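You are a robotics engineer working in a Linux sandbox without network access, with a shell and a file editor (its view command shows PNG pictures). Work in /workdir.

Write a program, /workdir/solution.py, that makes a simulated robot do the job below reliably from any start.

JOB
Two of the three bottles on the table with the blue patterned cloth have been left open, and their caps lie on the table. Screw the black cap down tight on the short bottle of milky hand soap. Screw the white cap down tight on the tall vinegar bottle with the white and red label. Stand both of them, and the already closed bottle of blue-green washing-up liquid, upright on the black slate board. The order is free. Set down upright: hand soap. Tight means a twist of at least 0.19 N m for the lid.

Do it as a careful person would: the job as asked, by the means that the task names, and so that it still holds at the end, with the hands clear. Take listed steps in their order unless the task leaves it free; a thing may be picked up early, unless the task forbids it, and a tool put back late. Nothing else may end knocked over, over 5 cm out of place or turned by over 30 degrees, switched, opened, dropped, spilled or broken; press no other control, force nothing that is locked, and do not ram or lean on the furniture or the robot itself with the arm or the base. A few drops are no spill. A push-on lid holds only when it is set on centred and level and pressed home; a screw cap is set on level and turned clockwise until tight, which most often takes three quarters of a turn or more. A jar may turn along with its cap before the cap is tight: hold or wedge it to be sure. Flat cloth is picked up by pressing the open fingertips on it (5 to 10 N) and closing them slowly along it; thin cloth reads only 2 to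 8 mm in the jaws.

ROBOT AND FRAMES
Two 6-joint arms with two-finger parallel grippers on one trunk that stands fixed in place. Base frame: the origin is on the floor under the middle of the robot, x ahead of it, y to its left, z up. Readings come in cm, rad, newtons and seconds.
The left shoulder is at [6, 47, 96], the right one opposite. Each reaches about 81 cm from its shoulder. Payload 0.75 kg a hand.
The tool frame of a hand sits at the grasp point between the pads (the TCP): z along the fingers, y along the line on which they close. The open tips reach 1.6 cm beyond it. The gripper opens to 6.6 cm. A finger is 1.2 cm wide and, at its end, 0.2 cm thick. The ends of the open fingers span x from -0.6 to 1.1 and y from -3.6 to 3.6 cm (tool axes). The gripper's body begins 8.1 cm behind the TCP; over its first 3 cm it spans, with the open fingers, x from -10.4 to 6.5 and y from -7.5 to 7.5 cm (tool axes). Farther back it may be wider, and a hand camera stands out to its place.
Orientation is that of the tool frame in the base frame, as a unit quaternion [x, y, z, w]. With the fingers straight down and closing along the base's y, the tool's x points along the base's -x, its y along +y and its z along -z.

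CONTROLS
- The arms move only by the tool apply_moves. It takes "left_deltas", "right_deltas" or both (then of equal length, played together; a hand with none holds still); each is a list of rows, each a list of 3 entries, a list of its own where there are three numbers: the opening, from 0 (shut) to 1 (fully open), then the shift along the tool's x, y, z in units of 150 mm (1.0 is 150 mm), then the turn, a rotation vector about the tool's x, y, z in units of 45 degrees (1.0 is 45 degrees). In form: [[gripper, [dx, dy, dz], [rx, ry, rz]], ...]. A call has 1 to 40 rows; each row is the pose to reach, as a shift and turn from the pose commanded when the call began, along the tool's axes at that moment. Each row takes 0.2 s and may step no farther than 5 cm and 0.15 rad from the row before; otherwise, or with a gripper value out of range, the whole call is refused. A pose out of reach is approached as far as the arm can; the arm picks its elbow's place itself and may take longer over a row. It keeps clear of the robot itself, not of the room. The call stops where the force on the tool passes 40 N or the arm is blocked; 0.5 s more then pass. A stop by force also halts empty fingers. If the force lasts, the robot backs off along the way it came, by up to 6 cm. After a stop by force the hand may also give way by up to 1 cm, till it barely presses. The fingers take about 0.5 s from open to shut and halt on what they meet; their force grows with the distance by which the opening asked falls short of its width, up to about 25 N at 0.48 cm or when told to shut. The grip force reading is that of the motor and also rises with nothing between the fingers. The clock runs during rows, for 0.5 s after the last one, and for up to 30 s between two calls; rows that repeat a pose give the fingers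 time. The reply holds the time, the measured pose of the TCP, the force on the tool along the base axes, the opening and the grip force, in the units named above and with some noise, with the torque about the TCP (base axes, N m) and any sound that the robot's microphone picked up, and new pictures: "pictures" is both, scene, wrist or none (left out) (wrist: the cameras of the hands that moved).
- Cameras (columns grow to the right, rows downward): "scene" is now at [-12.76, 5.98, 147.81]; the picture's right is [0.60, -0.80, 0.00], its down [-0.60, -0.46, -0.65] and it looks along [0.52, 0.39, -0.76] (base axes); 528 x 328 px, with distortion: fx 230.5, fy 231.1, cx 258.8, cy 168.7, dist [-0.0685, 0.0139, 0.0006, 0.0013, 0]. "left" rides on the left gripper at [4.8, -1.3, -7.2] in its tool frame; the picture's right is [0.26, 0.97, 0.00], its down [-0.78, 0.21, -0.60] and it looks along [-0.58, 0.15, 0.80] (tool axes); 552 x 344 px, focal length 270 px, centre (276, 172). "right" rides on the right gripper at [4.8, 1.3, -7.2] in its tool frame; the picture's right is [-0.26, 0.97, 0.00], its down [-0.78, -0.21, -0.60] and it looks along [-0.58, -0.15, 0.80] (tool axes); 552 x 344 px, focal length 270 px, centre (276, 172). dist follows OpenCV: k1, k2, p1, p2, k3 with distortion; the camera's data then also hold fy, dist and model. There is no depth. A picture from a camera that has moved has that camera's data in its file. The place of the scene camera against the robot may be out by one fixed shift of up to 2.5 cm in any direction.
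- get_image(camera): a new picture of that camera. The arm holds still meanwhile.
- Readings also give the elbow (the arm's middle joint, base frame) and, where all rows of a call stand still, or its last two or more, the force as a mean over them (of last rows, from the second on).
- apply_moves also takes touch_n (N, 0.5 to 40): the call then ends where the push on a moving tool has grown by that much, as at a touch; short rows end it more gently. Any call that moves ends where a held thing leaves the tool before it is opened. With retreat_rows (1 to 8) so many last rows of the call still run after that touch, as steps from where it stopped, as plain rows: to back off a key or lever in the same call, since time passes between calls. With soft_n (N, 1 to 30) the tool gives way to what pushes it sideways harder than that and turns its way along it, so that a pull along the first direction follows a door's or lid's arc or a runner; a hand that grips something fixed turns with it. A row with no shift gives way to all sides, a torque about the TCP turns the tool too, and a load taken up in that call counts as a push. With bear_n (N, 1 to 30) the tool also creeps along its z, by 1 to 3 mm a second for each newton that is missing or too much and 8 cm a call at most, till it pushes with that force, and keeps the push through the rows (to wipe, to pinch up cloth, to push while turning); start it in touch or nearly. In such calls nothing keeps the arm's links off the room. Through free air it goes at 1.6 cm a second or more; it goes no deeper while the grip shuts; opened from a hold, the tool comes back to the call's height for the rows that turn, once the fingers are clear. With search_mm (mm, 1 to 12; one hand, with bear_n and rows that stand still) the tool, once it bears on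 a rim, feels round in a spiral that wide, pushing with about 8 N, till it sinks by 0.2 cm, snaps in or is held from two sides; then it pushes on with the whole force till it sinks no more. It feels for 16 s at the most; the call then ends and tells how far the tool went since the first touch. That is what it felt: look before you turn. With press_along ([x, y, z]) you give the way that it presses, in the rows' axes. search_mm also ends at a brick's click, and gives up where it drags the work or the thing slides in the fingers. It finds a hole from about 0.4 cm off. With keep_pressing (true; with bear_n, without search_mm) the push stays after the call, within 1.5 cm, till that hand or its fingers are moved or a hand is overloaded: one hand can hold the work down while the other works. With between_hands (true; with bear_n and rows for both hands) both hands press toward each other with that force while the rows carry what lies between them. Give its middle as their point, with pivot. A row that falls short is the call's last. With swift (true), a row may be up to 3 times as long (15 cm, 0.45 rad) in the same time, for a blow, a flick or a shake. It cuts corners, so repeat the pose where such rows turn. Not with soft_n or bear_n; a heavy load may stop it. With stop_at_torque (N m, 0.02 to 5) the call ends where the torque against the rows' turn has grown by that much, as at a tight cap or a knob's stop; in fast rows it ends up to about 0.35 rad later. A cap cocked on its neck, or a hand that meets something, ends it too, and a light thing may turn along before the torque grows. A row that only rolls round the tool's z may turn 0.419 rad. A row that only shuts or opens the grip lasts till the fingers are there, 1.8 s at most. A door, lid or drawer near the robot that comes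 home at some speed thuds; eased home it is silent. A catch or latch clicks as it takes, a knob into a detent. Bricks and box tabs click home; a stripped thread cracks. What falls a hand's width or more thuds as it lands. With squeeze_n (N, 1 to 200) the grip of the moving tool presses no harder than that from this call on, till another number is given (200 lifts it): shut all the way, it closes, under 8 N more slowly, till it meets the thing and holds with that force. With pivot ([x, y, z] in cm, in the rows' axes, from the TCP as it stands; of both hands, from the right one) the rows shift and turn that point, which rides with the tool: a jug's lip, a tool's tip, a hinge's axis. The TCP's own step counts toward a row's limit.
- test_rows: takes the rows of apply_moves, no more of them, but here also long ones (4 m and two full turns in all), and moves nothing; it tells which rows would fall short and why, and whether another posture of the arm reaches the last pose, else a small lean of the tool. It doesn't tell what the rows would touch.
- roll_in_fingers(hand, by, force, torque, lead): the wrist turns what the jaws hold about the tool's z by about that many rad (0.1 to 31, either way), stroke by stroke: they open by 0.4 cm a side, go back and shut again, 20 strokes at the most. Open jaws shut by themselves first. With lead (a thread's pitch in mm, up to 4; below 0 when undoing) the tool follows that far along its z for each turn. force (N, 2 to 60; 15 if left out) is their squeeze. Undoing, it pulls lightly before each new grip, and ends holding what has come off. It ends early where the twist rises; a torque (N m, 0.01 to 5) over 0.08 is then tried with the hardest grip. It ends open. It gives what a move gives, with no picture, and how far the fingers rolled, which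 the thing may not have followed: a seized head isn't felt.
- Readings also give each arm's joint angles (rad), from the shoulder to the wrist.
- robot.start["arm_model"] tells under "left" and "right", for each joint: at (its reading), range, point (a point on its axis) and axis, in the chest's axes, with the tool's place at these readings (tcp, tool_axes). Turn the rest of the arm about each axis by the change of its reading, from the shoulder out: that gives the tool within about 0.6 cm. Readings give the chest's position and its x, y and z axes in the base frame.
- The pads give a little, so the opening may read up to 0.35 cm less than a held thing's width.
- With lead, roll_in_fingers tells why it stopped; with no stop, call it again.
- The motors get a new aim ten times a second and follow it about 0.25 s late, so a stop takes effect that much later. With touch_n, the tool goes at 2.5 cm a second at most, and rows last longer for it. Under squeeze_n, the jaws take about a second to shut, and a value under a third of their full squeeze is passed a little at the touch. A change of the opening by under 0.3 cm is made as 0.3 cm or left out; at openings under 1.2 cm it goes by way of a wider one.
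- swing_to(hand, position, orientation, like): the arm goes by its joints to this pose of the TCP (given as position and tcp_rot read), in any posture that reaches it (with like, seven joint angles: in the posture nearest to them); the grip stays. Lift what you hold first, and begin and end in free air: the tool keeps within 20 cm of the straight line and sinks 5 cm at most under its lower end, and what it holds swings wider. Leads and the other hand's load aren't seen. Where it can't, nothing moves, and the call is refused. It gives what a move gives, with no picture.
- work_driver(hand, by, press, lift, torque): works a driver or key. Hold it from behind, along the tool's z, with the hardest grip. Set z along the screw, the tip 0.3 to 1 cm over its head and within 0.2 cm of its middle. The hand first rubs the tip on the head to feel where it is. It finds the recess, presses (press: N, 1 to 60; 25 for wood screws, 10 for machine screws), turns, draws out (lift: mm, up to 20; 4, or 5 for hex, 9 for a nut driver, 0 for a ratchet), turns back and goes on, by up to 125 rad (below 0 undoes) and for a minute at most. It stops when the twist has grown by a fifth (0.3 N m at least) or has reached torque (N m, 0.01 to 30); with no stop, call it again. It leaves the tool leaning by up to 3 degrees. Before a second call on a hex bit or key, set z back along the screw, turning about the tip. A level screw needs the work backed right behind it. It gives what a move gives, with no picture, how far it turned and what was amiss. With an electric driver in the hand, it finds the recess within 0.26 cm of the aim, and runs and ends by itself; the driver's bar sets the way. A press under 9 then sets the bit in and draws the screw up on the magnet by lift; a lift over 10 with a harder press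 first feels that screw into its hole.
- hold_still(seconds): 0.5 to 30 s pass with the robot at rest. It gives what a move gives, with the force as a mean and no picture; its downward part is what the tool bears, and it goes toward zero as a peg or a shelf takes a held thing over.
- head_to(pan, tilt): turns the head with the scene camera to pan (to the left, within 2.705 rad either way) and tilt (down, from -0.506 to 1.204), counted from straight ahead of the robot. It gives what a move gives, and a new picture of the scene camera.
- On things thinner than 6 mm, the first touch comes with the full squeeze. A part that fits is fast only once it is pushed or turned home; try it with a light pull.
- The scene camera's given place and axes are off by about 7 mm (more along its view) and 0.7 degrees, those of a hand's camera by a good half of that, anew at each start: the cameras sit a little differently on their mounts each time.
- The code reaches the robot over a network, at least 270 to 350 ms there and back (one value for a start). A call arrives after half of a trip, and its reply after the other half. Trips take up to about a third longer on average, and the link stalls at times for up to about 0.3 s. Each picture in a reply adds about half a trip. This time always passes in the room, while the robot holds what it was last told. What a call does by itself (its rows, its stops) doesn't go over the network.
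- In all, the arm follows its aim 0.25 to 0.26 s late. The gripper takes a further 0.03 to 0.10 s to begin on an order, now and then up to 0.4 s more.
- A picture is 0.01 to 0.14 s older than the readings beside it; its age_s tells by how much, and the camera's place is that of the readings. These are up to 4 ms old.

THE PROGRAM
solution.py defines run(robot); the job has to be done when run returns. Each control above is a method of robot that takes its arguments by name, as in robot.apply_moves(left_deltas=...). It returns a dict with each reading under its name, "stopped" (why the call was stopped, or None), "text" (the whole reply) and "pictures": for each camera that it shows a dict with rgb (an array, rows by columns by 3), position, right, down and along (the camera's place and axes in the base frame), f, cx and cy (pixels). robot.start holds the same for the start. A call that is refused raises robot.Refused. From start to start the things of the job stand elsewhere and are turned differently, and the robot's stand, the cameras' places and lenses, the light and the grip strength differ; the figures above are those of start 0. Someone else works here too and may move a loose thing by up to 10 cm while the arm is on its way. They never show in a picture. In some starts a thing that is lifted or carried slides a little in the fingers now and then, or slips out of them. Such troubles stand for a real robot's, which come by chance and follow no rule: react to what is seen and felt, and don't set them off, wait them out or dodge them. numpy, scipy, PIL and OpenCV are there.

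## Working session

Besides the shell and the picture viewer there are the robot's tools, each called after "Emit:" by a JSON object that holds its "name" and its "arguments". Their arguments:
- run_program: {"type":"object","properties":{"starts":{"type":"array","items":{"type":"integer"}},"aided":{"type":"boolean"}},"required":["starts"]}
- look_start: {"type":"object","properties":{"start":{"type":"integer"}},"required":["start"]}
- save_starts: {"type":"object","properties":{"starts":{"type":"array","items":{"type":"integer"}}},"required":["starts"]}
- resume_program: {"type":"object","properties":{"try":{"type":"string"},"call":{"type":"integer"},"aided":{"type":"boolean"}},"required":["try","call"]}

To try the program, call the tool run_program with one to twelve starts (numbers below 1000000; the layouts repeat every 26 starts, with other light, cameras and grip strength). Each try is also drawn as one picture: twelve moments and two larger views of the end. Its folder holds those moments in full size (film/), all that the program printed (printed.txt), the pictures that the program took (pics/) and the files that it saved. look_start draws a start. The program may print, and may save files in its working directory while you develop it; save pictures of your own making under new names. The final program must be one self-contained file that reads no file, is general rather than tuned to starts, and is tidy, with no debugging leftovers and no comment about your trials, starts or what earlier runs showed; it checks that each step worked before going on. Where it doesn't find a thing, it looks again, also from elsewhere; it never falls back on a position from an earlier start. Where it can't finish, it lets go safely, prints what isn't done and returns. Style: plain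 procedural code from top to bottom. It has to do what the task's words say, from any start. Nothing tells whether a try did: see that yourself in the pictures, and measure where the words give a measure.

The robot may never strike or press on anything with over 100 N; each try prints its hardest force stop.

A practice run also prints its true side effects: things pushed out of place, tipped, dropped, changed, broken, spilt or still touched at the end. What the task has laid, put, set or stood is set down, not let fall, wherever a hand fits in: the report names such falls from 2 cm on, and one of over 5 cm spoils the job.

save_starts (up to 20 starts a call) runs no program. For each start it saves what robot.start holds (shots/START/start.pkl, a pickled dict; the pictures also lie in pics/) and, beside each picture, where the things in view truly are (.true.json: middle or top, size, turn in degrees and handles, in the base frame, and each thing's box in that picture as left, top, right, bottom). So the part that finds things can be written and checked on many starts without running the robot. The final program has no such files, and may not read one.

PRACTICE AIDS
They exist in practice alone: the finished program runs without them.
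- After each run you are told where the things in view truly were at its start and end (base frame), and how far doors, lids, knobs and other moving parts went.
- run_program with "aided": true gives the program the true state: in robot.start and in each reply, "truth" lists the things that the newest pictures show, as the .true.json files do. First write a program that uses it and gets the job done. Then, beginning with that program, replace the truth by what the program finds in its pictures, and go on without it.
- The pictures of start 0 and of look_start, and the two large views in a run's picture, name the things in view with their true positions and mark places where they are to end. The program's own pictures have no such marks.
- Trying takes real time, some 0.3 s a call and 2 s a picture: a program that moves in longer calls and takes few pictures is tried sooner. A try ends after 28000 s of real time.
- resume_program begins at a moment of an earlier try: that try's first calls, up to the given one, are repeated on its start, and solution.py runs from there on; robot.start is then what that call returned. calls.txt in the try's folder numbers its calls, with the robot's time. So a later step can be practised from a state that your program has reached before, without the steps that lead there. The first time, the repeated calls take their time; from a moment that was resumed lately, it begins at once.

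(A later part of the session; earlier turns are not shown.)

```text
[173 463s] held cap [ 0.1  -0.05  0.21  0.03] 0.65 
[173 463s] top vinegar [-0.02  0.07  0.22  0.  ] 0.54 
[177 469s]   descended [-0.02 -0.06 -0.01] 
[178 472s] set vinegar [ 0.29 -0.01  0.52]  
[179 475s] set vinegar [0.61 0.1  0.54]  
[180 478s] set vinegar [0.96 0.11 0.67]  
[183 483s] top vinegar [ 0.03  0.15  0.25 -0.  ] 0.53 
[183 483s] cap on neck vinegar  
[187 488s]   descended [-0.04  0.03  0.11] 
[188 490s] regripped vinegar 2.79 
   [189] stopped: stopped in row 33 (right hand): the torque grew by the amount asked; the commanded pose is now the measured one
[194 507s] tighten [0.29 0.33 0.34 0.45 0.67] 2.80 
[194 507s] turned vinegar 4.93 True [-0.2  -0.13 27.25]  
== checkpoint 198 step
[200 522s] move vinegar left 0.30 [22.76 -7.41 -1.75] [52.76 10.59 -1.57] 12.34 
[202 531s] confirm vinegar [0.12 0.45 0.  ] 0.92 2 [0.13 0.45 0.  ] 0.92 
[204 534s] confirm vinegar [0.16 0.43 0.  ] 0.87 2 [0.17 0.44 0.  ] 0.87 
[206 538s] gripped vinegar 2.06 [ 0.04 -0.   22.85] 
[209 543s] carry vinegar 2.06 [-0.08  0.    0.82] 
[210 547s] carry vinegar 2.06 [ 0.07  0.11 -0.14] 
[211 549s] carry vinegar 2.06 [-0.17 -0.03 -0.18] 
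[213 552s]   descended [0.1  0.03 0.14] 
[214 554s] down vinegar [ 0.15 -0.21  0.02] 2.06 
[217 560s] confirm vinegar [-0.03  0.16  0.  ] 0.95 2 [-0.03  0.16  0.  ] 0.95 
== checkpoint 217 step
[251 673s] slate [64. 10.] -1.50 0.30 
[251 673s]    before [0.29] 
[251 673s] found hand soap [61.6   9.45 76.76] 0.57 2.75 
[251 673s] found vinegar [52.95 10.54 76.76] 0.58 2.45 
[251 673s] found washing-up liquid [70.39  9.74 76.76] 0.38 2.44 
Done.
real 2229 [(197, 1860), (54, 164)]

start 23: the program ran to its end; ended at 634 s after 233 calls; force stops 0; side effects: none; picture: runs/027_start23/film.png
truly, at the start (base frame, cm): washing-up liquid bottle middle [37.2, 0.3, 84.8], turned 26.0 degrees; slate board middle [60.4, 1.7, 75.8], turned 175.0 degrees; hand soap bottle middle [37.0, 19.0, 82.8], turned 0.0 degrees; vinegar cleaner bottle middle [37.0, -9.0, 88.3], turned 0.0 degrees; lid middle [37.2, 0.3, 94.2], turned 26.0 degrees; lid middle [27.0, 22.0, 75.7], turned 0.0 degrees; lid middle [27.0, -12.0, 75.7], turned 0.0 degrees
truly, at the end (base frame, cm): washing-up liquid bottle middle [64.3, 3.4, 86.6], turned 57.0 degrees; slate board middle [60.4, 1.7, 75.8], turned 175.0 degrees; hand soap bottle middle [57.0, 1.1, 84.6], turned 31.0 degrees; vinegar cleaner bottle middle [49.0, 5.0, 90.1], turned -9.0 degrees
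15.29  -0.35] 8.71 
[128 363s] confirm vinegar [ 0.    0.12 -0.  ] 0.65 2 [ 0.    0.13 -0.  ] 0.65 
[130 366s] confirm vinegar [-0.04  0.23 -0.  ] 0.68 2 [-0.04  0.23 -0.  ] 0.68 
[132 370s] gripped vinegar 2.09 [ 0.12  0.07 22.82] 
[135 375s] carry vinegar 2.09 [0.2  0.18 0.56] 
[137 378s]   descended [0.01 0.02 0.04] 
[138 380s] down vinegar [-0.07  0.06  0.02] 2.09 
[141 386s] confirm vinegar [-0.14  0.07  0.  ] 0.82 2 [-0.14  0.07  0.  ] 0.82 
== checkpoint 141 step
[142 393s] work cost vinegar 6.35 None 
[142 393s] cap vinegar right 
[144 402s] confirm white cap [ 0.12 -0.15  0.  ] 1.00 1 [ 0.12 -0.15  0.  ] 1.00 
[149 409s]   descended [-0.03 -0.02 -0.05] 
[150 411s] gripped white cap 2.79 [-0.02 -0.01  1.72] 
[154 425s] confirm vinegar [-0.25 -0.27  0.  ] 0.94 1 [-0.25 -0.27  0.  ] 0.94 
[156 428s] confirm vinegar [-0.6  -0.68  0.  ] 0.57 1 [-0.73 -1.01  0.  ] 0.67 
[158 432s] gripped vinegar 4.79 [ 0.09  0.34 14.08] 
== checkpoint 158 held
[160 434s] held cap [ 0.06 -0.02  0.15 -0.02] 0.71 
[160 434s] top vinegar [0.43 0.05 0.15 0.  ] 0.59 
[164 440s]   descended [-0.    0.03 -0.2 ] 
[165 444s] set vinegar [0.22 0.11 0.42]  
[166 447s] set vinegar [0.57 0.06 0.72]  
[169 451s] top vinegar [0.17 0.04 0.23 0.  ] 0.50 
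[169 451s] cap on neck vinegar  
[173 457s]   descended [-0.06  0.11  0.12] 
[174 459s] regripped vinegar 2.79 
   [175] stopped: stopped in row 34 (right hand): the torque grew by the amount asked; the commanded pose is now the measured one
[179 472s] tighten [0.34 0.33 0.39 0.56] 2.79 
[179 472s] turned vinegar 4.91 True [-0.39  0.42 27.24]  
== checkpoint 183 step
[185 489s] move vinegar right 0.30 [ 36.3  -15.14   0.35] [49.8   4.36  0.35] 13.09 
[187 500s] confirm vinegar [-0.55  0.34  0.  ] 0.64 2 [-0.55  0.34  0.  ] 0.64 
[189 502s] confirm vinegar [-0.51  0.41  0.  ] 0.70 2 [-0.51  0.41  0.  ] 0.70 
[191 506s] gripped vinegar 2.09 [-0.05 -0.01 22.75] 
[193 511s] carry vinegar 2.09 [-0.1  -0.02 -0.09] 
[194 514s] carry vinegar 2.09 [-0.    0.12 -0.25] 
[196 517s]   descended [0.06 0.04 0.12] 
[197 519s] down vinegar [ 0.08  0.07 -0.07] 2.09 
[200 525s] confirm vinegar [-0.19  0.26  0.  ] 0.54 2 [-0.22  0.24  0.  ] 0.55 
== checkpoint 200 step
[233 634s] slate [48.  12.5] -84.00 0.21 
[233 634s]    before [0.19] 
[233 634s] found hand soap [57.2   0.85 76.85] 0.54 1.76 
[233 634s] found vinegar [49.54  4.97 76.85] 0.48 2.25 
[233 634s] found washing-up liquid [64.68  3.08 76.85] 0.30 1.24 
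Done.
real 1707 [(179, 1374), (54, 139)]
```

```bash
cd /workdir; ls; ls dev; wc -l dev/p*.py; ls runs | tail -30
```

```text
__pycache__
dev
mont.py
mont2.py
pics
runs
shots
solution.py
start0
summ.py
build.sh
chk1.py
devhook.py
fitj.py
kin.py
offl.py
p0_head.py
p1_kin.py
p2_motion.py
p3_vision.py
p4_detect.py
p5_plan.py
p6_act.py
probe1.py
probe2.py
probe3.py
probe4.py
probe5.py
probe6.py
probelib.py
probelib2.py
showlog.py
slam0.py
sv.py
t_acc.py
t_all.py
t_b.py
t_cal.py
t_cloth.py
t_col.py
t_col2.py
t_crop.py
t_crops.py
t_det.py
t_ext.py
t_grip.py
t_lay.py
t_loc.py
t_maps.py
t_model.py
t_moved.py
t_n.py
t_near.py
t_ov.py
t_pairs.py
t_plan.py
t_plate.py
t_prior.py
t_prof.py
t_prof0.py
t_r.py
t_res.py
t_ring.py
t_rule.py
t_surv.py
t_tf.py
t_vp.py
tile.py
x_hold.py
x_lib.py
x_screw.py
x_search.py
x_servo.py
x_set.py
   35 dev/p0_head.py
  116 dev/p1_kin.py
  109 dev/p2_motion.py
  186 dev/p3_vision.py
  224 dev/p4_detect.py
  329 dev/p5_plan.py
  437 dev/p6_act.py
   21 dev/probe1.py
   13 dev/probe2.py
   11 dev/probe3.py
   18 dev/probe4.py
   18 dev/probe5.py
   18 dev/probe6.py
   28 dev/probelib.py
   55 dev/probelib2.py
 1618 total
019_start4
020_start4
021_start4
022_start4
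023_start4
024_start4
025_start0
025_start1
025_start2
025_start4
026_start10
026_start11
026_start3
026_start5
026_start6
026_start7
026_start8
026_start9
027_start12
027_start13
027_start14
027_start15
027_start16
027_start17
027_start18
027_start19
027_start20
027_start21
027_start22
027_start23
```

```bash
cd /workdir/dev; cat p0_head.py p1_kin.py p2_motion.py
```

```text
"""Cap two open bottles and stand all three bottles on the slate board.

Lengths are in cm and angles in rad. The hand cameras are located against the pattern of the
table cloth, which calibrates the joints; all later poses are true poses in the base frame.
"""
import cv2
import numpy as np
from scipy import ndimage, sparse, spatial
from scipy.sparse import csgraph
from scipy.spatial.transform import Rotation

HANDS = ("left", "right")
SIDE = {"left": 1, "right": -1}
OTHER = {"left": "right", "right": "left"}
DOWN = np.pi / 2
UP = np.array([0.0, 0.0, 1.0])
TABLE = 74.9
CLOTH_WIDTH = 80
OPEN = 6.6
ATTEMPTS = 4

state = {}
arms = {}
things = {}

# Corners of a finger in the tool's axes, from its inner face outward, with a small margin.
FINGER = np.array([[x, y, z] for x, z, out in ((-0.8, 1.9, 0.5), (0.8, 1.9, 0.5), (-0.9, -1.0, 2.0),
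                                              (-2.2, -5.0, 3.5), (2.2, -3.0, 3.5))
                   for y in (-0.2, out)])
# An arm's calibration: joint offsets, tilt and shift of its base, shift and turn of its camera.
CALIBRATION_SPREAD = np.r_[[0.012] * 3, [0.06] * 3, [0.005] * 2, [0.12] * 3, [0.4] * 3, [0.005] * 3]
AS_READ = np.zeros(len(CALIBRATION_SPREAD))
SLACK = np.r_[[0.04] * 3, [0.0015] * 3]
# How far the aim of each joint has to lead it before it moves.
FRICTION = np.array([0.0015, 0.015, 0.003, 0.001, 0.003, 0.0005])


# ---------------------------------------------------------------- kinematics

def turn(axis, angle):
    """Rotation matrices about one coordinate axis."""
    angle = np.asarray(angle, float)
    i, j = (axis + 1) % 3, (axis + 2) % 3
    m = np.zeros(angle.shape + (3, 3))
    m[..., axis, axis] = 1
    m[..., i, i] = m[..., j, j] = np.cos(angle)
    m[..., j, i] = np.sin(angle)
    m[..., i, j] = -m[..., j, i]
    return m


def rot_exp(vector):
    return Rotation.from_rotvec(vector).as_matrix()


def rot_log(matrix):
    return Rotation.from_matrix(matrix).as_rotvec()


def slopes(function, size, step=1e-4):
    value = function(np.zeros(size))
    return value, np.stack([(function(step * e) - value) / step for e in np.eye(size)], -1)


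def tool_axes(yaw, pitch, roll=0.0):
    """Fingers pointing along yaw and down by pitch; a roll of pi puts the camera on top."""
    return turn(2, yaw) @ turn(1, DOWN + np.asarray(pitch)) @ turn(2, roll)


def set_up_arm(hand, start):
    model = start["arm_model"][hand]
    points = np.array(model["point"]) + start["chest position"]
    shoulder, elbow, wrist = points[1], points[3], points[5]
    at = model["at"]
    radial = np.array([np.cos(at[0]), -SIDE[hand] * np.sin(at[0]), 0.0])
    upper = elbow - shoulder
    limits = np.delete(np.array(model["range"]), 2, axis=0)
    arms[hand] = {
        "shoulder": shoulder,
        "links": (np.linalg.norm(upper), np.linalg.norm(wrist - elbow),
                  np.linalg.norm(np.array(model["tcp"]) - model["point"][5])),
        "crank": np.arctan2(upper @ radial, upper[2]) - at[1],
        "low": limits[:, 0], "high": limits[:, 1],
        "calibration": AS_READ, "lead": np.zeros(6), "grip": 1.0, "load": None,
    }
    tcp, tool = tool_pose(hand)
    place, axes = given_pose(start["pictures"][hand])
    arms[hand]["mount"] = tool.T @ (place - tcp), tool.T @ axes


def base_of(hand, calibration=None):
    """The shoulder's place and the axes of the arm's base."""
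    calibration = arms[hand]["calibration"] if calibration is None else calibration
    return arms[hand]["shoulder"] + calibration[8:11], turn(0, calibration[6]) @ turn(1, calibration[7])


def forward(hand, q, calibration=None):
    """TCP, tool axes, elbow and wrist for joint angles q (..., 6)."""
    arm, sign = arms[hand], -SIDE[hand]
    upper, fore, tool = arm["links"]
    shoulder, base = base_of(hand, calibration)
    waist = base @ turn(2, sign * q[..., 0])
    elbow = shoulder + upper * (waist @ turn(1, q[..., 1] + arm["crank"]))[..., 2]
    forearm = waist @ turn(1, q[..., 1] + q[..., 2])
    wrist = elbow + fore * forearm[..., 2]
    axes = forearm @ turn(2, sign * q[..., 3]) @ turn(1, q[..., 4]) @ turn(2, sign * q[..., 5])
    return wrist + tool * axes[..., 2], axes, elbow, wrist


def inverse(hand, position, axes):
    """Joint angles, elbow up and wrist bent forward; NaN where the pose is out of reach."""
    arm, sign = arms[hand], -SIDE[hand]
    upper, fore, tool = arm["links"]
    shoulder, base = base_of(hand)
    w = (np.asarray(position, float) - tool * axes[..., 2] - shoulder) @ base
    waist = np.arctan2(w[..., 1], w[..., 0])
    cosine = ((w ** 2).sum(-1) - upper ** 2 - fore ** 2) / (2 * upper * fore)
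    bend = np.arccos(np.where(np.abs(cosine) < 1, cosine, np.nan))
    lean = (np.arctan2(np.hypot(w[..., 0], w[..., 1]), w[..., 2])
            - np.arctan2(fore * np.sin(bend), upper + fore * np.cos(bend)))
    m = np.swapaxes(base @ turn(2, waist) @ turn(1, lean + bend), -1, -2) @ axes
    return np.stack([sign * waist, lean - arm["crank"], bend + arm["crank"],
                     sign * np.arctan2(m[..., 1, 2], m[..., 0, 2]),
                     np.arccos(np.clip(m[..., 2, 2], -1, 1)),
                     sign * np.arctan2(m[..., 2, 1], -m[..., 2, 0])], -1)


def given_pose(picture):
    axes = np.array([picture["right"], picture["down"], picture["along"]], float).T
    return np.array(picture["position"], float), Rotation.from_matrix(axes).as_matrix()


def read_joints(hand):
    """The joint readings, refined by the finer reading of the TCP's position."""
    q = np.delete(state["reply"][hand + "_joint angles"], 2)
    position, slope = slopes(lambda step: forward(hand, q + step, AS_READ)[0], 6)
    return q + np.linalg.pinv(slope, 0.02) @ (state["reply"][hand + "_position"] - position)


def joints(hand):
    """The true joint angles."""
    return read_joints(hand) + arms[hand]["calibration"][:6]


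def tool_pose(hand):
    """The true pose of the TCP."""
    return forward(hand, joints(hand))[:2]


def finger_gap(hand):
    return state["reply"][hand + "_finger_gap"]


# ---------------------------------------------------------------- motion

def call(control, **arguments):
    reply = getattr(state["robot"], control)(**arguments)
    if "left_position" in reply:
        state["reply"] = reply
    return reply


def apply_rows(hand, shifts, turns, **options):
    """One apply_moves call with shifts (cm) and turns (rad) in the tool's axes; True if not stopped."""
    rows = [[arms[hand]["grip"], (s / 15.0).tolist(), (t / (np.pi / 4)).tolist()]
            for s, t in zip(shifts, turns)]
    stopped = call("apply_moves", **{hand + "_deltas": rows}, **options)["stopped"]
    if stopped:
        arms[hand]["lead"] = np.zeros(6)
    load = arms[hand]["load"]
    if load and finger_gap(hand) < 0.6:
        arms[hand]["load"] = None
        raise RuntimeError(f"the {load} has slipped out of the {hand} hand")
    return not stopped


def stand(hand, rows=1, **options):
    return apply_rows(hand, np.zeros((rows, 3)), np.zeros((rows, 3)), **options)


def set_grip(hand, opening, rows=1):
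    """Open the fingers to so many cm, or shut them with 0; returns the gap that is left."""
    arms[hand]["grip"] = min(opening / OPEN, 1.0)
    stand(hand, rows)
    return finger_gap(hand)


def send(hand, path, **options):
    """Rows through joint angles as the motors count them, each aim leading by the friction."""
    arm, here = arms[hand], read_joints(hand)
    origin, frame = forward(hand, here + arm["lead"])[:2]
    aims = []
    for q, change in zip(path, np.diff(path, axis=0, prepend=here[None])):
        arm["lead"] = np.clip(arm["lead"] + np.clip(12 * change, -FRICTION, FRICTION), -FRICTION, FRICTION)
        aims.append(q + arm["lead"])
    positions, axes = forward(hand, np.array(aims))[:2]
    return apply_rows(hand, (positions - origin) @ frame, rot_log(frame.T @ axes), **options)


def spaced(hand, path, step):
    """Resample a path of joint angles into rows of at most step cm, eased at both ends."""
    knots = np.arange(len(path))
    fine = np.linspace(0, knots[-1], 30 * len(path))
    q = np.stack([np.interp(fine, knots, column) for column in path.T], -1)
    positions, axes = forward(hand, q)[:2]
    angles = np.linalg.norm(rot_log(np.swapaxes(axes[:-1], 1, 2) @ axes[1:]), axis=1)
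    lengths = np.maximum(np.linalg.norm(np.diff(positions, axis=0), axis=1) / step, angles / 0.115)
    along = np.r_[0, np.cumsum(lengths + 1e-9)]
    weights = np.ones(int(along[-1]) + 2)
    weights[[0, -1]] = 0.5
    marks = np.cumsum(weights) / weights.sum() * along[-1]
    return np.stack([np.interp(marks, along, column) for column in q.T], -1)


def follow(hand, path, step=3.5, **options):
    """Move through true joint angles; after a stop by force, go on slowly from there."""
    path = np.atleast_2d(path) - arms[hand]["calibration"][:6]
    for _ in range(3):
        path = spaced(hand, np.vstack([read_joints(hand), path]), step)
        while len(path) and send(hand, path[:40], **options):
            path = path[40:]
        if not len(path):
            return
        stand(hand, 2)
        path = path[np.abs(path[:40] - read_joints(hand)).max(1).argmin():]
        step = min(step, 1.0)
    raise RuntimeError(f"the {hand} arm is held up on its way")


def settle(hand, q, tolerance):
    """Repeat a small move until the TCP has come within the tolerance (of x and y, and of z)."""
    aim = q - arms[hand]["calibration"][:6]
    for _ in range(5):
        error = forward(hand, q)[0] - tool_pose(hand)[0]
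        if np.hypot(*error[:2]) < tolerance[0] and abs(error[2]) < tolerance[1]:
            return
        here = read_joints(hand)
        change = np.where(np.abs(aim - here) < 0.0007, 0, aim - here)
        if np.abs(change).max() > 0.06:
            follow(hand, q, 1.0)
        else:
            send(hand, here + np.outer([0.5, 1], change))


def slide(hand, position, axes, step=1.5, tolerance=None):
    """Move the TCP straight to a pose near by."""
    begin = tool_pose(hand)[0]
    path = inverse(hand, np.linspace(begin, position, 6)[1:], np.tile(axes, (5, 1, 1)))
    if not np.abs(np.diff(path, axis=0, prepend=joints(hand)[None])).max() < 1.0:
        raise RuntimeError(f"the {hand} arm does not reach that far")
    follow(hand, path, step)
    if tolerance:
        settle(hand, path[-1], tolerance)


def descend(hand, position, axes, heights):
    """Come down on a point in steps: no joint turns back, so each step can make up for the last."""
    for height in heights:
        follow(hand, inverse(hand, position + height * UP, axes), 0.7)
    note('  descended', tool_pose(hand)[0] - position - height * UP)
```

```bash
cd /workdir/dev; cat p3_vision.py p4_detect.py
```

```text
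# ---------------------------------------------------------------- cameras and calibration

def new_view(reply, camera):
    """A picture with its camera's pose, and a mask that leaves out the fingers."""
    picture = reply["pictures"][camera]
    lens = np.array([[picture["f"], 0, picture["cx"] - 0.5],
                     [0, picture.get("fy", picture["f"]), picture["cy"] - 0.5], [0, 0, 1.0]])
    rgb = np.ascontiguousarray(picture["rgb"], np.uint8)
    mask = np.full(rgb.shape[:2], 255, np.uint8)
    if picture.get("dist") is not None:
        rgb, mask = (cv2.undistort(a, lens, np.array(picture["dist"])) for a in (rgb, mask))
    view = {"camera": camera, "rgb": rgb, "mask": mask, "lens": lens}
    if camera == "scene":
        view["t"], view["R"] = given_pose(picture)
        return view
    view["q"] = read_joints(camera)
    view["t"], view["R"] = camera_pose(view, arms[camera]["calibration"])
    tcp, tool = tool_pose(camera)
    for side in (-1, 1):
        corners = (FINGER + [0, finger_gap(camera) / 2, 0]) * [1, side, 1]
        pixels = np.clip(project(view, tcp + corners @ tool.T), -3000, 3000)
        cv2.fillConvexPoly(mask, cv2.convexHull(pixels.astype(np.int32)), 0)
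    if not arms[camera]["calibration"].any():
        view["mask"] = cv2.erode(mask, np.ones((21, 21)))
    return view


def camera_pose(view, calibration):
    """Where a hand's camera is by the arm's calibrated model."""
    tcp, tool = forward(view["camera"], view["q"] + calibration[:6], calibration)[:2]
    place, axes = arms[view["camera"]]["mount"]
    return tcp + tool @ (place + calibration[11:14]), tool @ rot_exp(calibration[14:]) @ axes


def project(view, points):
    c = (np.asarray(points, float) - view["t"]) @ view["R"] @ view["lens"].T
    return c[..., :2] / np.maximum(c[..., 2:], 1e-3)


def unproject(view, pixels, z):
    rays = np.c_[pixels, np.ones(len(pixels))] @ np.linalg.inv(view["lens"]).T @ view["R"].T
    return view["t"] + rays * ((z - view["t"][2]) / rays[:, 2:])


def nudged(view, step):
    return {**view, "t": view["t"] + step[:3], "R": rot_exp(step[3:]) @ view["R"]}


def from_above(view, image, z, box, pitch):
    """The picture as it lies on the level plane at z: columns run along x, rows along y."""
    x0, x1, y0, y1 = box
    plane = np.c_[[pitch, 0, 0], [0, pitch, 0], [x0, y0, z] - view["t"]]
    size = int((x1 - x0) / pitch) + 1, int((y1 - y0) / pitch) + 1
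    homography = view["lens"] @ view["R"].T @ plane
    flags = cv2.INTER_LINEAR | cv2.WARP_INVERSE_MAP
    seen = cv2.warpPerspective(view["mask"], homography, size, flags=flags) == 255
    x, y = np.meshgrid(x0 + pitch * np.arange(size[0]) - view["t"][0],
                       y0 + pitch * np.arange(size[1]) - view["t"][1], sparse=True)
    height = view["t"][2] - z
    seen &= x * view["R"][0, 2] + y * view["R"][1, 2] > height * view["R"][2, 2]
    seen &= np.hypot(x, y) < 2.4 * height
    return cv2.warpPerspective(image, homography, size, flags=flags), seen


def cloth_box():
    return 18.0, 90.0, state["middle"] - CLOTH_WIDTH / 2 - 2, state["middle"] + CLOTH_WIDTH / 2 + 2


def cloth_pattern(view, pitch):
    """The cloth's pattern from above, with light and shade evened out."""
    grey = cv2.cvtColor(view["rgb"], cv2.COLOR_RGB2GRAY).astype(np.float32)
    blur = 0.3 * pitch * view["lens"][0, 0] / (view["t"][2] - state["table"])
    grey, seen = from_above(view, cv2.GaussianBlur(grey, (0, 0), blur), state["table"], cloth_box(), pitch)
    weight = seen.astype(np.float32)

    def smooth(image, sigma):
        return (cv2.GaussianBlur(image * weight, (0, 0), sigma)
                / (cv2.GaussianBlur(weight, (0, 0), sigma) + 1e-4))

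    grey = np.log(grey + 10)
    detail = smooth(grey, 0.7) - smooth(grey, 0.9 / pitch)
    return detail / np.sqrt(smooth(detail ** 2, 1.2 / pitch) + 0.02 ** 2) * weight, seen


def cloth_marks(view):
    """Pixels and descriptors of the marks in the cloth's pattern."""
    pitch = 0.14
    pattern, seen = cloth_pattern(view, pitch)
    image = np.clip(128 + 45 * pattern, 0, 255).astype(np.uint8)
    sift = cv2.SIFT_create(1800)
    found = sift.detect(image, cv2.erode(seen.astype(np.uint8), np.ones((9, 9))))
    found = [cv2.KeyPoint(*k.pt, k.size, 0, k.response, k.octave)
             for k in {k.pt: k for k in found}.values()]
    if not found:
        return np.zeros((0, 2)), np.zeros((0, 128), np.float32)
    found, descriptors = sift.compute(image, found)
    places = (np.array([k.pt for k in found]) - 0.25) * pitch + cloth_box()[::2]
    return project(view, np.c_[places, np.full(len(places), state["table"])]), descriptors


def match_marks(places_a, looks_a, places_b, looks_b, reach):
    """Index pairs of marks that look alike, lie within reach and agree on one plane."""
    none = np.zeros(0, int), np.zeros(0, int)
    if min(len(places_a), len(places_b)) < 15:
        return none
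    unlike = (looks_a ** 2).sum(1)[:, None] + (looks_b ** 2).sum(1) - 2 * looks_a @ looks_b.T
    a, b = places_a[:, :2].astype(np.float32), places_b[:, :2].astype(np.float32)
    unlike[(a ** 2).sum(1)[:, None] + (b ** 2).sum(1) - 2 * a @ b.T > reach ** 2] = np.inf
    j = unlike.argmin(1)
    i = np.nonzero((unlike.argmin(0)[j] == np.arange(len(j))) & (unlike.min(1) < 260 ** 2))[0]
    if len(i) < 15:
        return none
    agree = cv2.findHomography(a[i], b[j[i]], cv2.RANSAC, 0.25, maxIters=3000)[1]
    i = i[agree[:, 0] > 0] if agree is not None else i[:0]
    return (i, j[i]) if len(i) >= 15 else none


def adjust(views, pairs):
    """Fit both arms' calibrations, the table's height and each view's small slack to the matches."""
    size = len(CALIBRATION_SPREAD)
    spread = np.r_[1.0, np.tile(CALIBRATION_SPREAD, 2), np.tile(SLACK, len(views))]
    x = np.zeros(len(spread))
    columns = [np.r_[0, 1 + size * HANDS.index(view["camera"]) + np.arange(size),
                     1 + 2 * size + 6 * k + np.arange(6)] for k, view in enumerate(views)]

    def posed(k, step=0.0):
        own = x[columns[k]] + step
        t, axes = camera_pose(views[k], own[1:-6])
        return nudged({**views[k], "t": t - own[0] * UP, "R": axes}, own[-6:])

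    def transfer(a, b, pixels_a, pixels_b):
        return np.r_[project(b, unproject(a, pixels_a, TABLE)) - pixels_b,
                     project(a, unproject(b, pixels_b, TABLE)) - pixels_a].ravel()

    def offset(moved, view):
        return np.r_[moved["t"] - view["t"], rot_log(moved["R"] @ view["R"].T)]

    for width in (50, 10, 3, 1.5, 1, 1, 1):
        now = [posed(k) for k in range(len(views))]
        chain = np.zeros((len(views), 6, len(x)))
        for k, view in enumerate(now):
            chain[k][:, columns[k]] = slopes(lambda s: offset(posed(k, s), view), size + 7)[1]
        normal, pull = np.diag(spread ** -2.0), -x / spread ** 2
        for (i, j), pixels in pairs.items():
            error, slope = slopes(
                lambda s: transfer(nudged(now[i], s[:6]), nudged(now[j], s[6:]), *pixels), 12)
            weighted = slope.T / (1 + (error / width) ** 2) / width ** 2
            link = np.vstack(chain[[i, j]])
            normal += link.T @ (weighted @ slope) @ link
            pull -= link.T @ (weighted @ error)
        x += np.linalg.solve(normal, pull)
    state["table"] = TABLE + x[0]
    for k, view in enumerate(views):
        fitted = posed(k)
        view.update(t=fitted["t"] + x[0] * UP, R=fitted["R"])
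    for k, hand in enumerate(HANDS):
        arms[hand]["calibration"] = x[1 + size * k:][:size]


def calibrate(views):
    """Calibrate the arms from overlapping views of the cloth. True if enough of them matched."""
    for reach in (12.0, 1.5):
        marks = [cloth_marks(view) for view in views]
        places = [unproject(v, m[0], state["table"]) for v, m in zip(views, marks)]
        pairs, shared = {}, np.zeros(len(views))
        for a in range(len(views)):
            for b in range(a):
                i, j = match_marks(places[a], marks[a][1], places[b], marks[b][1], reach)
                if len(i):
                    pairs[a, b] = marks[a][0][i], marks[b][0][j]
                    shared[[a, b]] += len(i)
        adjust(views, pairs)
    note('shared', shared.astype(int))
    return all(sum(count > 60 for view, count in zip(views, shared) if view["camera"] == hand) >= 4
               for hand in HANDS)


def find_cloth(view):
    """The y of the blue cloth's middle in the scene camera's picture, or None."""
    rgb, seen = from_above(view, view["rgb"], TABLE, (25, 80, -90, 90), 1.0)
    rgb = cv2.blur(rgb, (3, 3)).astype(float) + 5
    blue = (seen & (rgb[..., 0] < 0.7 * rgb[..., 1:].mean(-1))).mean(1)
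    shares = ndimage.uniform_filter1d(blue, CLOTH_WIDTH, mode="constant")
    return shares.argmax() - 90.0 if shares.max() > 0.35 else None


# ---------------------------------------------------------------- finding things

# Colours as ranges of log brightness and of log red over green, and the most log blue over green.
DARK = (2.0, 4.4, -0.2, 0.4, 0.5)
WHITE = (4.5, 6.0, -0.2, 0.3, 0.16)
GREY = (2.0, 6.0, -0.2, 0.4, 0.3)
CREAM = (4.0, 6.0, -0.15, 0.28, 0.16)
PALE = (3.7, 6.0, -0.38, 0.2, 0.1)
RED_OR_LABEL = (2.5, 6.0, -0.15, 2.0, 0.5)
# What shows of each thing: upright cylinders as two half widths, bottom, top and colour.
LOOKS = {
    "hand soap": [((3.1, 3.1), 0.2, 6.2, CREAM)],
    "vinegar": [((2.45, 2.45), 0.2, 9.2, RED_OR_LABEL), ((1.5, 1.5), 24.8, 25.2, CREAM)],
    "washing-up liquid": [((3.7, 2.2), 0.3, 9.5, PALE), ((1.5, 1.5), 18.5, 20.1, PALE)],
    "black cap": [((1.5, 1.5), 0, 1.6, DARK)],
    "white cap": [((1.5, 1.5), 0, 1.6, WHITE)],
}
CAP_FROM_NEAR = [((1.5, 1.5), 0, 1.6, GREY)]
ROUND = np.linspace(-np.pi, np.pi, 24, endpoint=False) + np.pi / 24


def colours_at(view, points):
    """Log colours where the points fall in the picture; NaN where they are hidden."""
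    if "log" not in view:
        view["log"] = np.log(cv2.GaussianBlur(view["rgb"].astype(np.float32), (0, 0), 0.6) + 6)
        view["log"][view["mask"] < 255] = np.nan
    pixels = project(view, points).astype(np.float32)
    return cv2.remap(view["log"], pixels, None, cv2.INTER_LINEAR, borderValue=(np.nan,) * 3)


def in_sight(view, point):
    return bool(np.isfinite(colours_at(view, point[None, None])).all())


def likeness(colours, colour):
    red, green, blue = np.moveaxis(colours, -1, 0)
    margins = [(green - colour[0]) / 0.4, (colour[1] - green) / 0.4, (red - green - colour[2]) / 0.1,
               (colour[3] - red + green) / 0.1, (colour[4] - blue + green) / 0.1]
    return np.clip(np.min(margins, axis=0) + 0.7, 0, 1)


def contrast(a, b):
    d = a - b
    return np.tanh((d[..., 1] / 0.4) ** 2 + ((d[..., 0] - d[..., 1:].mean(-1)) / 0.25) ** 2)


def outline(view, feet, shape, bottom, top):
    """The outline of an upright cylinder on each foot, as spokes from its axis and their heights.

    shape is the matrix that takes a unit circle to the cylinder's section."""
    toward = (view["t"] - feet)[:, :2] @ np.linalg.inv(shape).T
    flank = np.arccos(np.minimum(1 / np.linalg.norm(toward, axis=1, keepdims=True), 1))
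    angles, heights = ROUND + 0 * flank, np.where(np.abs(ROUND) < flank, bottom, top)
    if top - bottom > 2:
        rungs = np.where(flank > 0.8, np.linspace(bottom, top, 6)[1:-1], top)
        angles = np.c_[angles, flank + 0 * rungs, -flank + 0 * rungs]
        heights = np.c_[heights, rungs, rungs]
    angles = angles + np.arctan2(toward[:, 1:], toward[:, :1])
    return np.stack([np.cos(angles), np.sin(angles)], -1) @ np.r_[shape, [[0, 0]]].T, heights[..., None] * UP


def support(view, feet, shape, bottom, top, colour, reach):
    """For each foot: the share of a cylinder's outline that the picture bears out, and that it shows."""
    spokes, heights = outline(view, feet, shape, bottom, top)
    points = feet[:, None] + spokes + heights
    normals = spokes / np.linalg.norm(spokes, axis=-1, keepdims=True)
    pixel = np.linalg.norm(points - view["t"], axis=-1, keepdims=True) / view["lens"][0, 0]
    step = normals * np.maximum(reach, 1.3 * pixel)
    outside = colours_at(view, points + step)
    if top - bottom < 2:
        points = feet[:, None] + spokes + top * UP
    core = colours_at(view, points - 0.7 * spokes)
    if top - bottom < 1:
        # So low a cylinder is the ring round an open neck, whose core is clear.
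        inside = colours_at(view, points - 0.15 * normals)
        fit = likeness(inside, colour) * contrast(inside, core)
    else:
        inside = colours_at(view, points - step)
        fit = likeness(inside, colour) * likeness(core, colour)
    fit *= contrast(inside, outside)
    seen = np.isfinite(fit).mean(1)
    return np.nan_to_num(fit).mean(1) ** 2 / (seen + 1e-6), seen


def part_scores(views, feet, part, reach):
    """How well the pictures bear out a cylinder on each foot; an oval one is tried in all turns."""
    widths, best = part[0], 0.0
    for yaw in np.linspace(0, np.pi, 1 if widths[0] == widths[1] else 9, endpoint=False):
        shape = turn(2, yaw)[:2, :2] * widths
        shown, seen = np.sum([support(view, feet, shape, *part[1:], reach) for view in views], axis=0)
        best = np.maximum(best, shown / np.maximum(seen + 0.12 * (len(views) - 1), 0.6))
    return best


def scores(views, feet, parts, reach):
    """How well the pictures bear out a thing on each foot: its body, and its top where that shows."""
    body = part_scores(views, feet, parts[0], reach)
    return np.sqrt(body * (0.2 + part_scores(views, feet, parts[1], reach))) if parts[1:] else body


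def grid(centre, half, step):
    x, y = np.meshgrid(*(c + np.arange(-h, h + 1e-6, step) for c, h in zip(centre, half)))
    return np.c_[x.ravel(), y.ravel(), np.zeros(x.size)]


def looks_of(name):
    if name in state["capped"] and name in CAP_OF:
        return [LOOKS[name][0], ((1.5, 1.5), MOUTH[name] - 1.2, MOUTH[name] + 0.4, GREY)]
    return LOOKS[name]


def best_foot(parts, views, feet):
    """The likeliest of the feet for a thing with these parts, refined, and its score."""
    feet = feet + floor_at(feet)[:, None] * UP
    if len(views) > 2 and len(feet) > 4000:
        tops = np.array([likeness(colours_at(view, feet[None] + parts[0][2] * UP), parts[0][3])[0]
                         for view in views])
        feet = feet[np.argsort(-np.nansum(tops, 0) / (np.isfinite(tops).sum(0) + 1))[:4000]]
    feet = feet[np.argsort(-scores(views, feet, parts, 0.3))[:len(feet) // 80 + 1]]
    feet = (feet[:, None] + grid((0, 0), (0.15, 0.15), 0.15)).reshape(-1, 3)
    rough = scores(views, feet, parts, 0.3)
    feet = feet[rough.argmax()] + grid((0, 0), (0.4, 0.4), 0.05)
    fine = scores(views, feet, parts, 0.12)
    return feet[fine >= 0.95 * fine.max()].mean(0), rough.max()


def vacant(feet, others):
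    """Those of the feet on which none of the other things stands."""
    for other in others:
        feet = feet[np.linalg.norm((feet - things[other])[:, :2], axis=1) > LOOKS[other][0][0][1] + 1]
    return feet


def find_thing(name, views, found):
    """Search the whole cloth, but favour the place where the thing was last seen."""
    foot, score = best_foot(looks_of(name), views, vacant(grid((51, state["middle"]), (33, 40), 0.42), found))
    if name in things and np.linalg.norm(foot - things[name]) > 1.5:
        near, near_score = best_foot(looks_of(name), views, grid(things[name], (1.2, 1.2), 0.3))
        note('elsewhere', name, foot, score, near, near_score)
        if near_score > 0.75 * score:
            return near, near_score
    return foot, score


def find_slate(views):
    """The pose of the slate that best covers the dark part of the cloth, or None."""
    pitch, corner = 0.5, cloth_box()[::2]
    dark, count = 0.0, 0.3
    for view in views:
        rgb, seen = from_above(view, view["rgb"], state["table"] + SLATE[2] / 2, cloth_box(), pitch)
        dark = dark + seen * (2 * likeness(np.log(cv2.GaussianBlur(rgb, (3, 3), 0) + 6.0), DARK) - 1)
        count = count + seen
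    spots, yaws, matches = grid((0, 0), (20, 20), pitch)[:, :2], np.radians(np.arange(-90, 90, 1.5)), []
    for yaw in yaws:
        gap = (np.abs(spots @ turn(2, yaw)[:2, :2]) - SLATE[:2] / 2).max(1).reshape(81, 81)
        template = np.clip(-gap / 0.3, -1, 1) * (gap < 2.5)
        matches.append(cv2.filter2D(dark / count, -1, template / np.abs(template).sum(),
                                    borderType=cv2.BORDER_CONSTANT))
    matches = np.array(matches)
    k, row, column = np.unravel_index(matches.argmax(), matches.shape)
    note('slate', np.array([column, row]) * pitch + corner, np.degrees(yaws[k]), matches.max())
    if state["slate"]:
        x, y = np.rint((state["slate"][0] - corner) / pitch).astype(int)
        note('   before', matches[yaws == state["slate"][1], y, x])
        if matches[yaws == state["slate"][1], y, x] > max(matches.max() - 0.15, 0.05):
            return state["slate"]
    return (np.array([column, row]) * pitch + corner, yaws[k]) if matches.max() > 0.25 else None


# Edges as arcs round an upright axis: radius, height, and the span of angles from the near side.
CAP_EDGES = [(1.45, 0.0, 0, 70), (1.40, 1.6, 0, 70), (1.44, 1.55, 110, 180)]
RING_EDGES = [(1.47, -0.2, 0, 80), (1.47, 0.2, 100, 180), (1.27, 0.2, 0, 80), (1.27, -0.2, 100, 180)]


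def edge_strength(view, centres, axes, edges, width):
    """How much the colour changes across the edges, for each centre and direction of the axis."""
    radius, height, angle = np.array([(r, h, sign * a) for r, h, first, last in edges for sign in (-1, 1)
                                      for a in np.radians(np.arange(first + 4, last, 8))]).T[..., None]
    across = np.cross(axes, view["t"] - centres)
    across /= np.linalg.norm(across, axis=1, keepdims=True)
    normals = np.cos(angle) * np.cross(across, axes)[:, None] + np.sin(angle) * across[:, None]
    points = centres[:, None] + height * axes[:, None] + radius * normals
    step = normals * width * np.linalg.norm(view["t"] - centres[0]) / view["lens"][0, 0]
    change = colours_at(view, points + step) - colours_at(view, points - step)
    strength = np.tanh(np.linalg.norm(change, axis=-1) / 0.6)
    return np.nansum(strength, 1) / (np.isfinite(strength).sum(1) + 10)


def fit_edges(view, centre, frame, edges, spread):
    """Fit a shift along the frame's axes and a lean about its y; returns them and the edges' strength."""
    best, spread = np.zeros(4), np.array(spread)
    for scale, width in ((1.0, 2.5), (0.3, 1.5), (0.15, 1.0), (0.08, 1.0)):
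        trials = best + scale * spread * state["random"].uniform(-1, 1, (3000, 4))
        axes = turn(1, trials[:, 3])[..., 2] @ frame.T
        strength = edge_strength(view, centre + trials[:, :3] @ frame.T, axes, edges, width)
        best = trials[(strength - 0.03 * ((trials / spread) ** 2).sum(1)).argmax()]
    return best, strength.max()


def find_held_cap(view, hand):
    """The middle of the held cap's lower rim in the tool's axes, and its lean; masks the cap out."""
    tcp, axes = tool_pose(hand)
    frame = axes @ turn(0, np.pi)
    fit, strength = fit_edges(view, tcp + CAP_GRIP * axes[:, 2], frame, CAP_EDGES, [0.6, 0.3, 0.5, 0.25])
    note('held cap', fit, strength)
    rim = tcp + CAP_GRIP * axes[:, 2] + frame @ fit[:3]
    corners = [[1.6 * np.cos(a), 1.6 * np.sin(a), z] for a in ROUND for z in (0, 1.6)]
    pixels = project(view, rim + corners @ (frame @ turn(1, fit[3])).T)
    cv2.fillConvexPoly(view["mask"], cv2.convexHull(pixels.astype(np.int32)), 0)
    del view["log"]
    return (rim - tcp) @ axes, fit[3]


def find_top(view, name):
    """Refine a bottle's place by its cap or by the ring on its neck. True if that was seen."""
    below, edges = (1.1, CAP_EDGES) if name in state["capped"] else (1.95, RING_EDGES)
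    centre = things[name] + (MOUTH[name] - below) * UP
    fit, strength = fit_edges(view, centre, np.eye(3), edges, [1.2, 1.2, 0.35, 0.001])
    note('top', name, fit, strength)
    if strength > 0.35:
        things[name] = things[name] + fit[:3] * [1, 1, 0]
    return strength > 0.35
```

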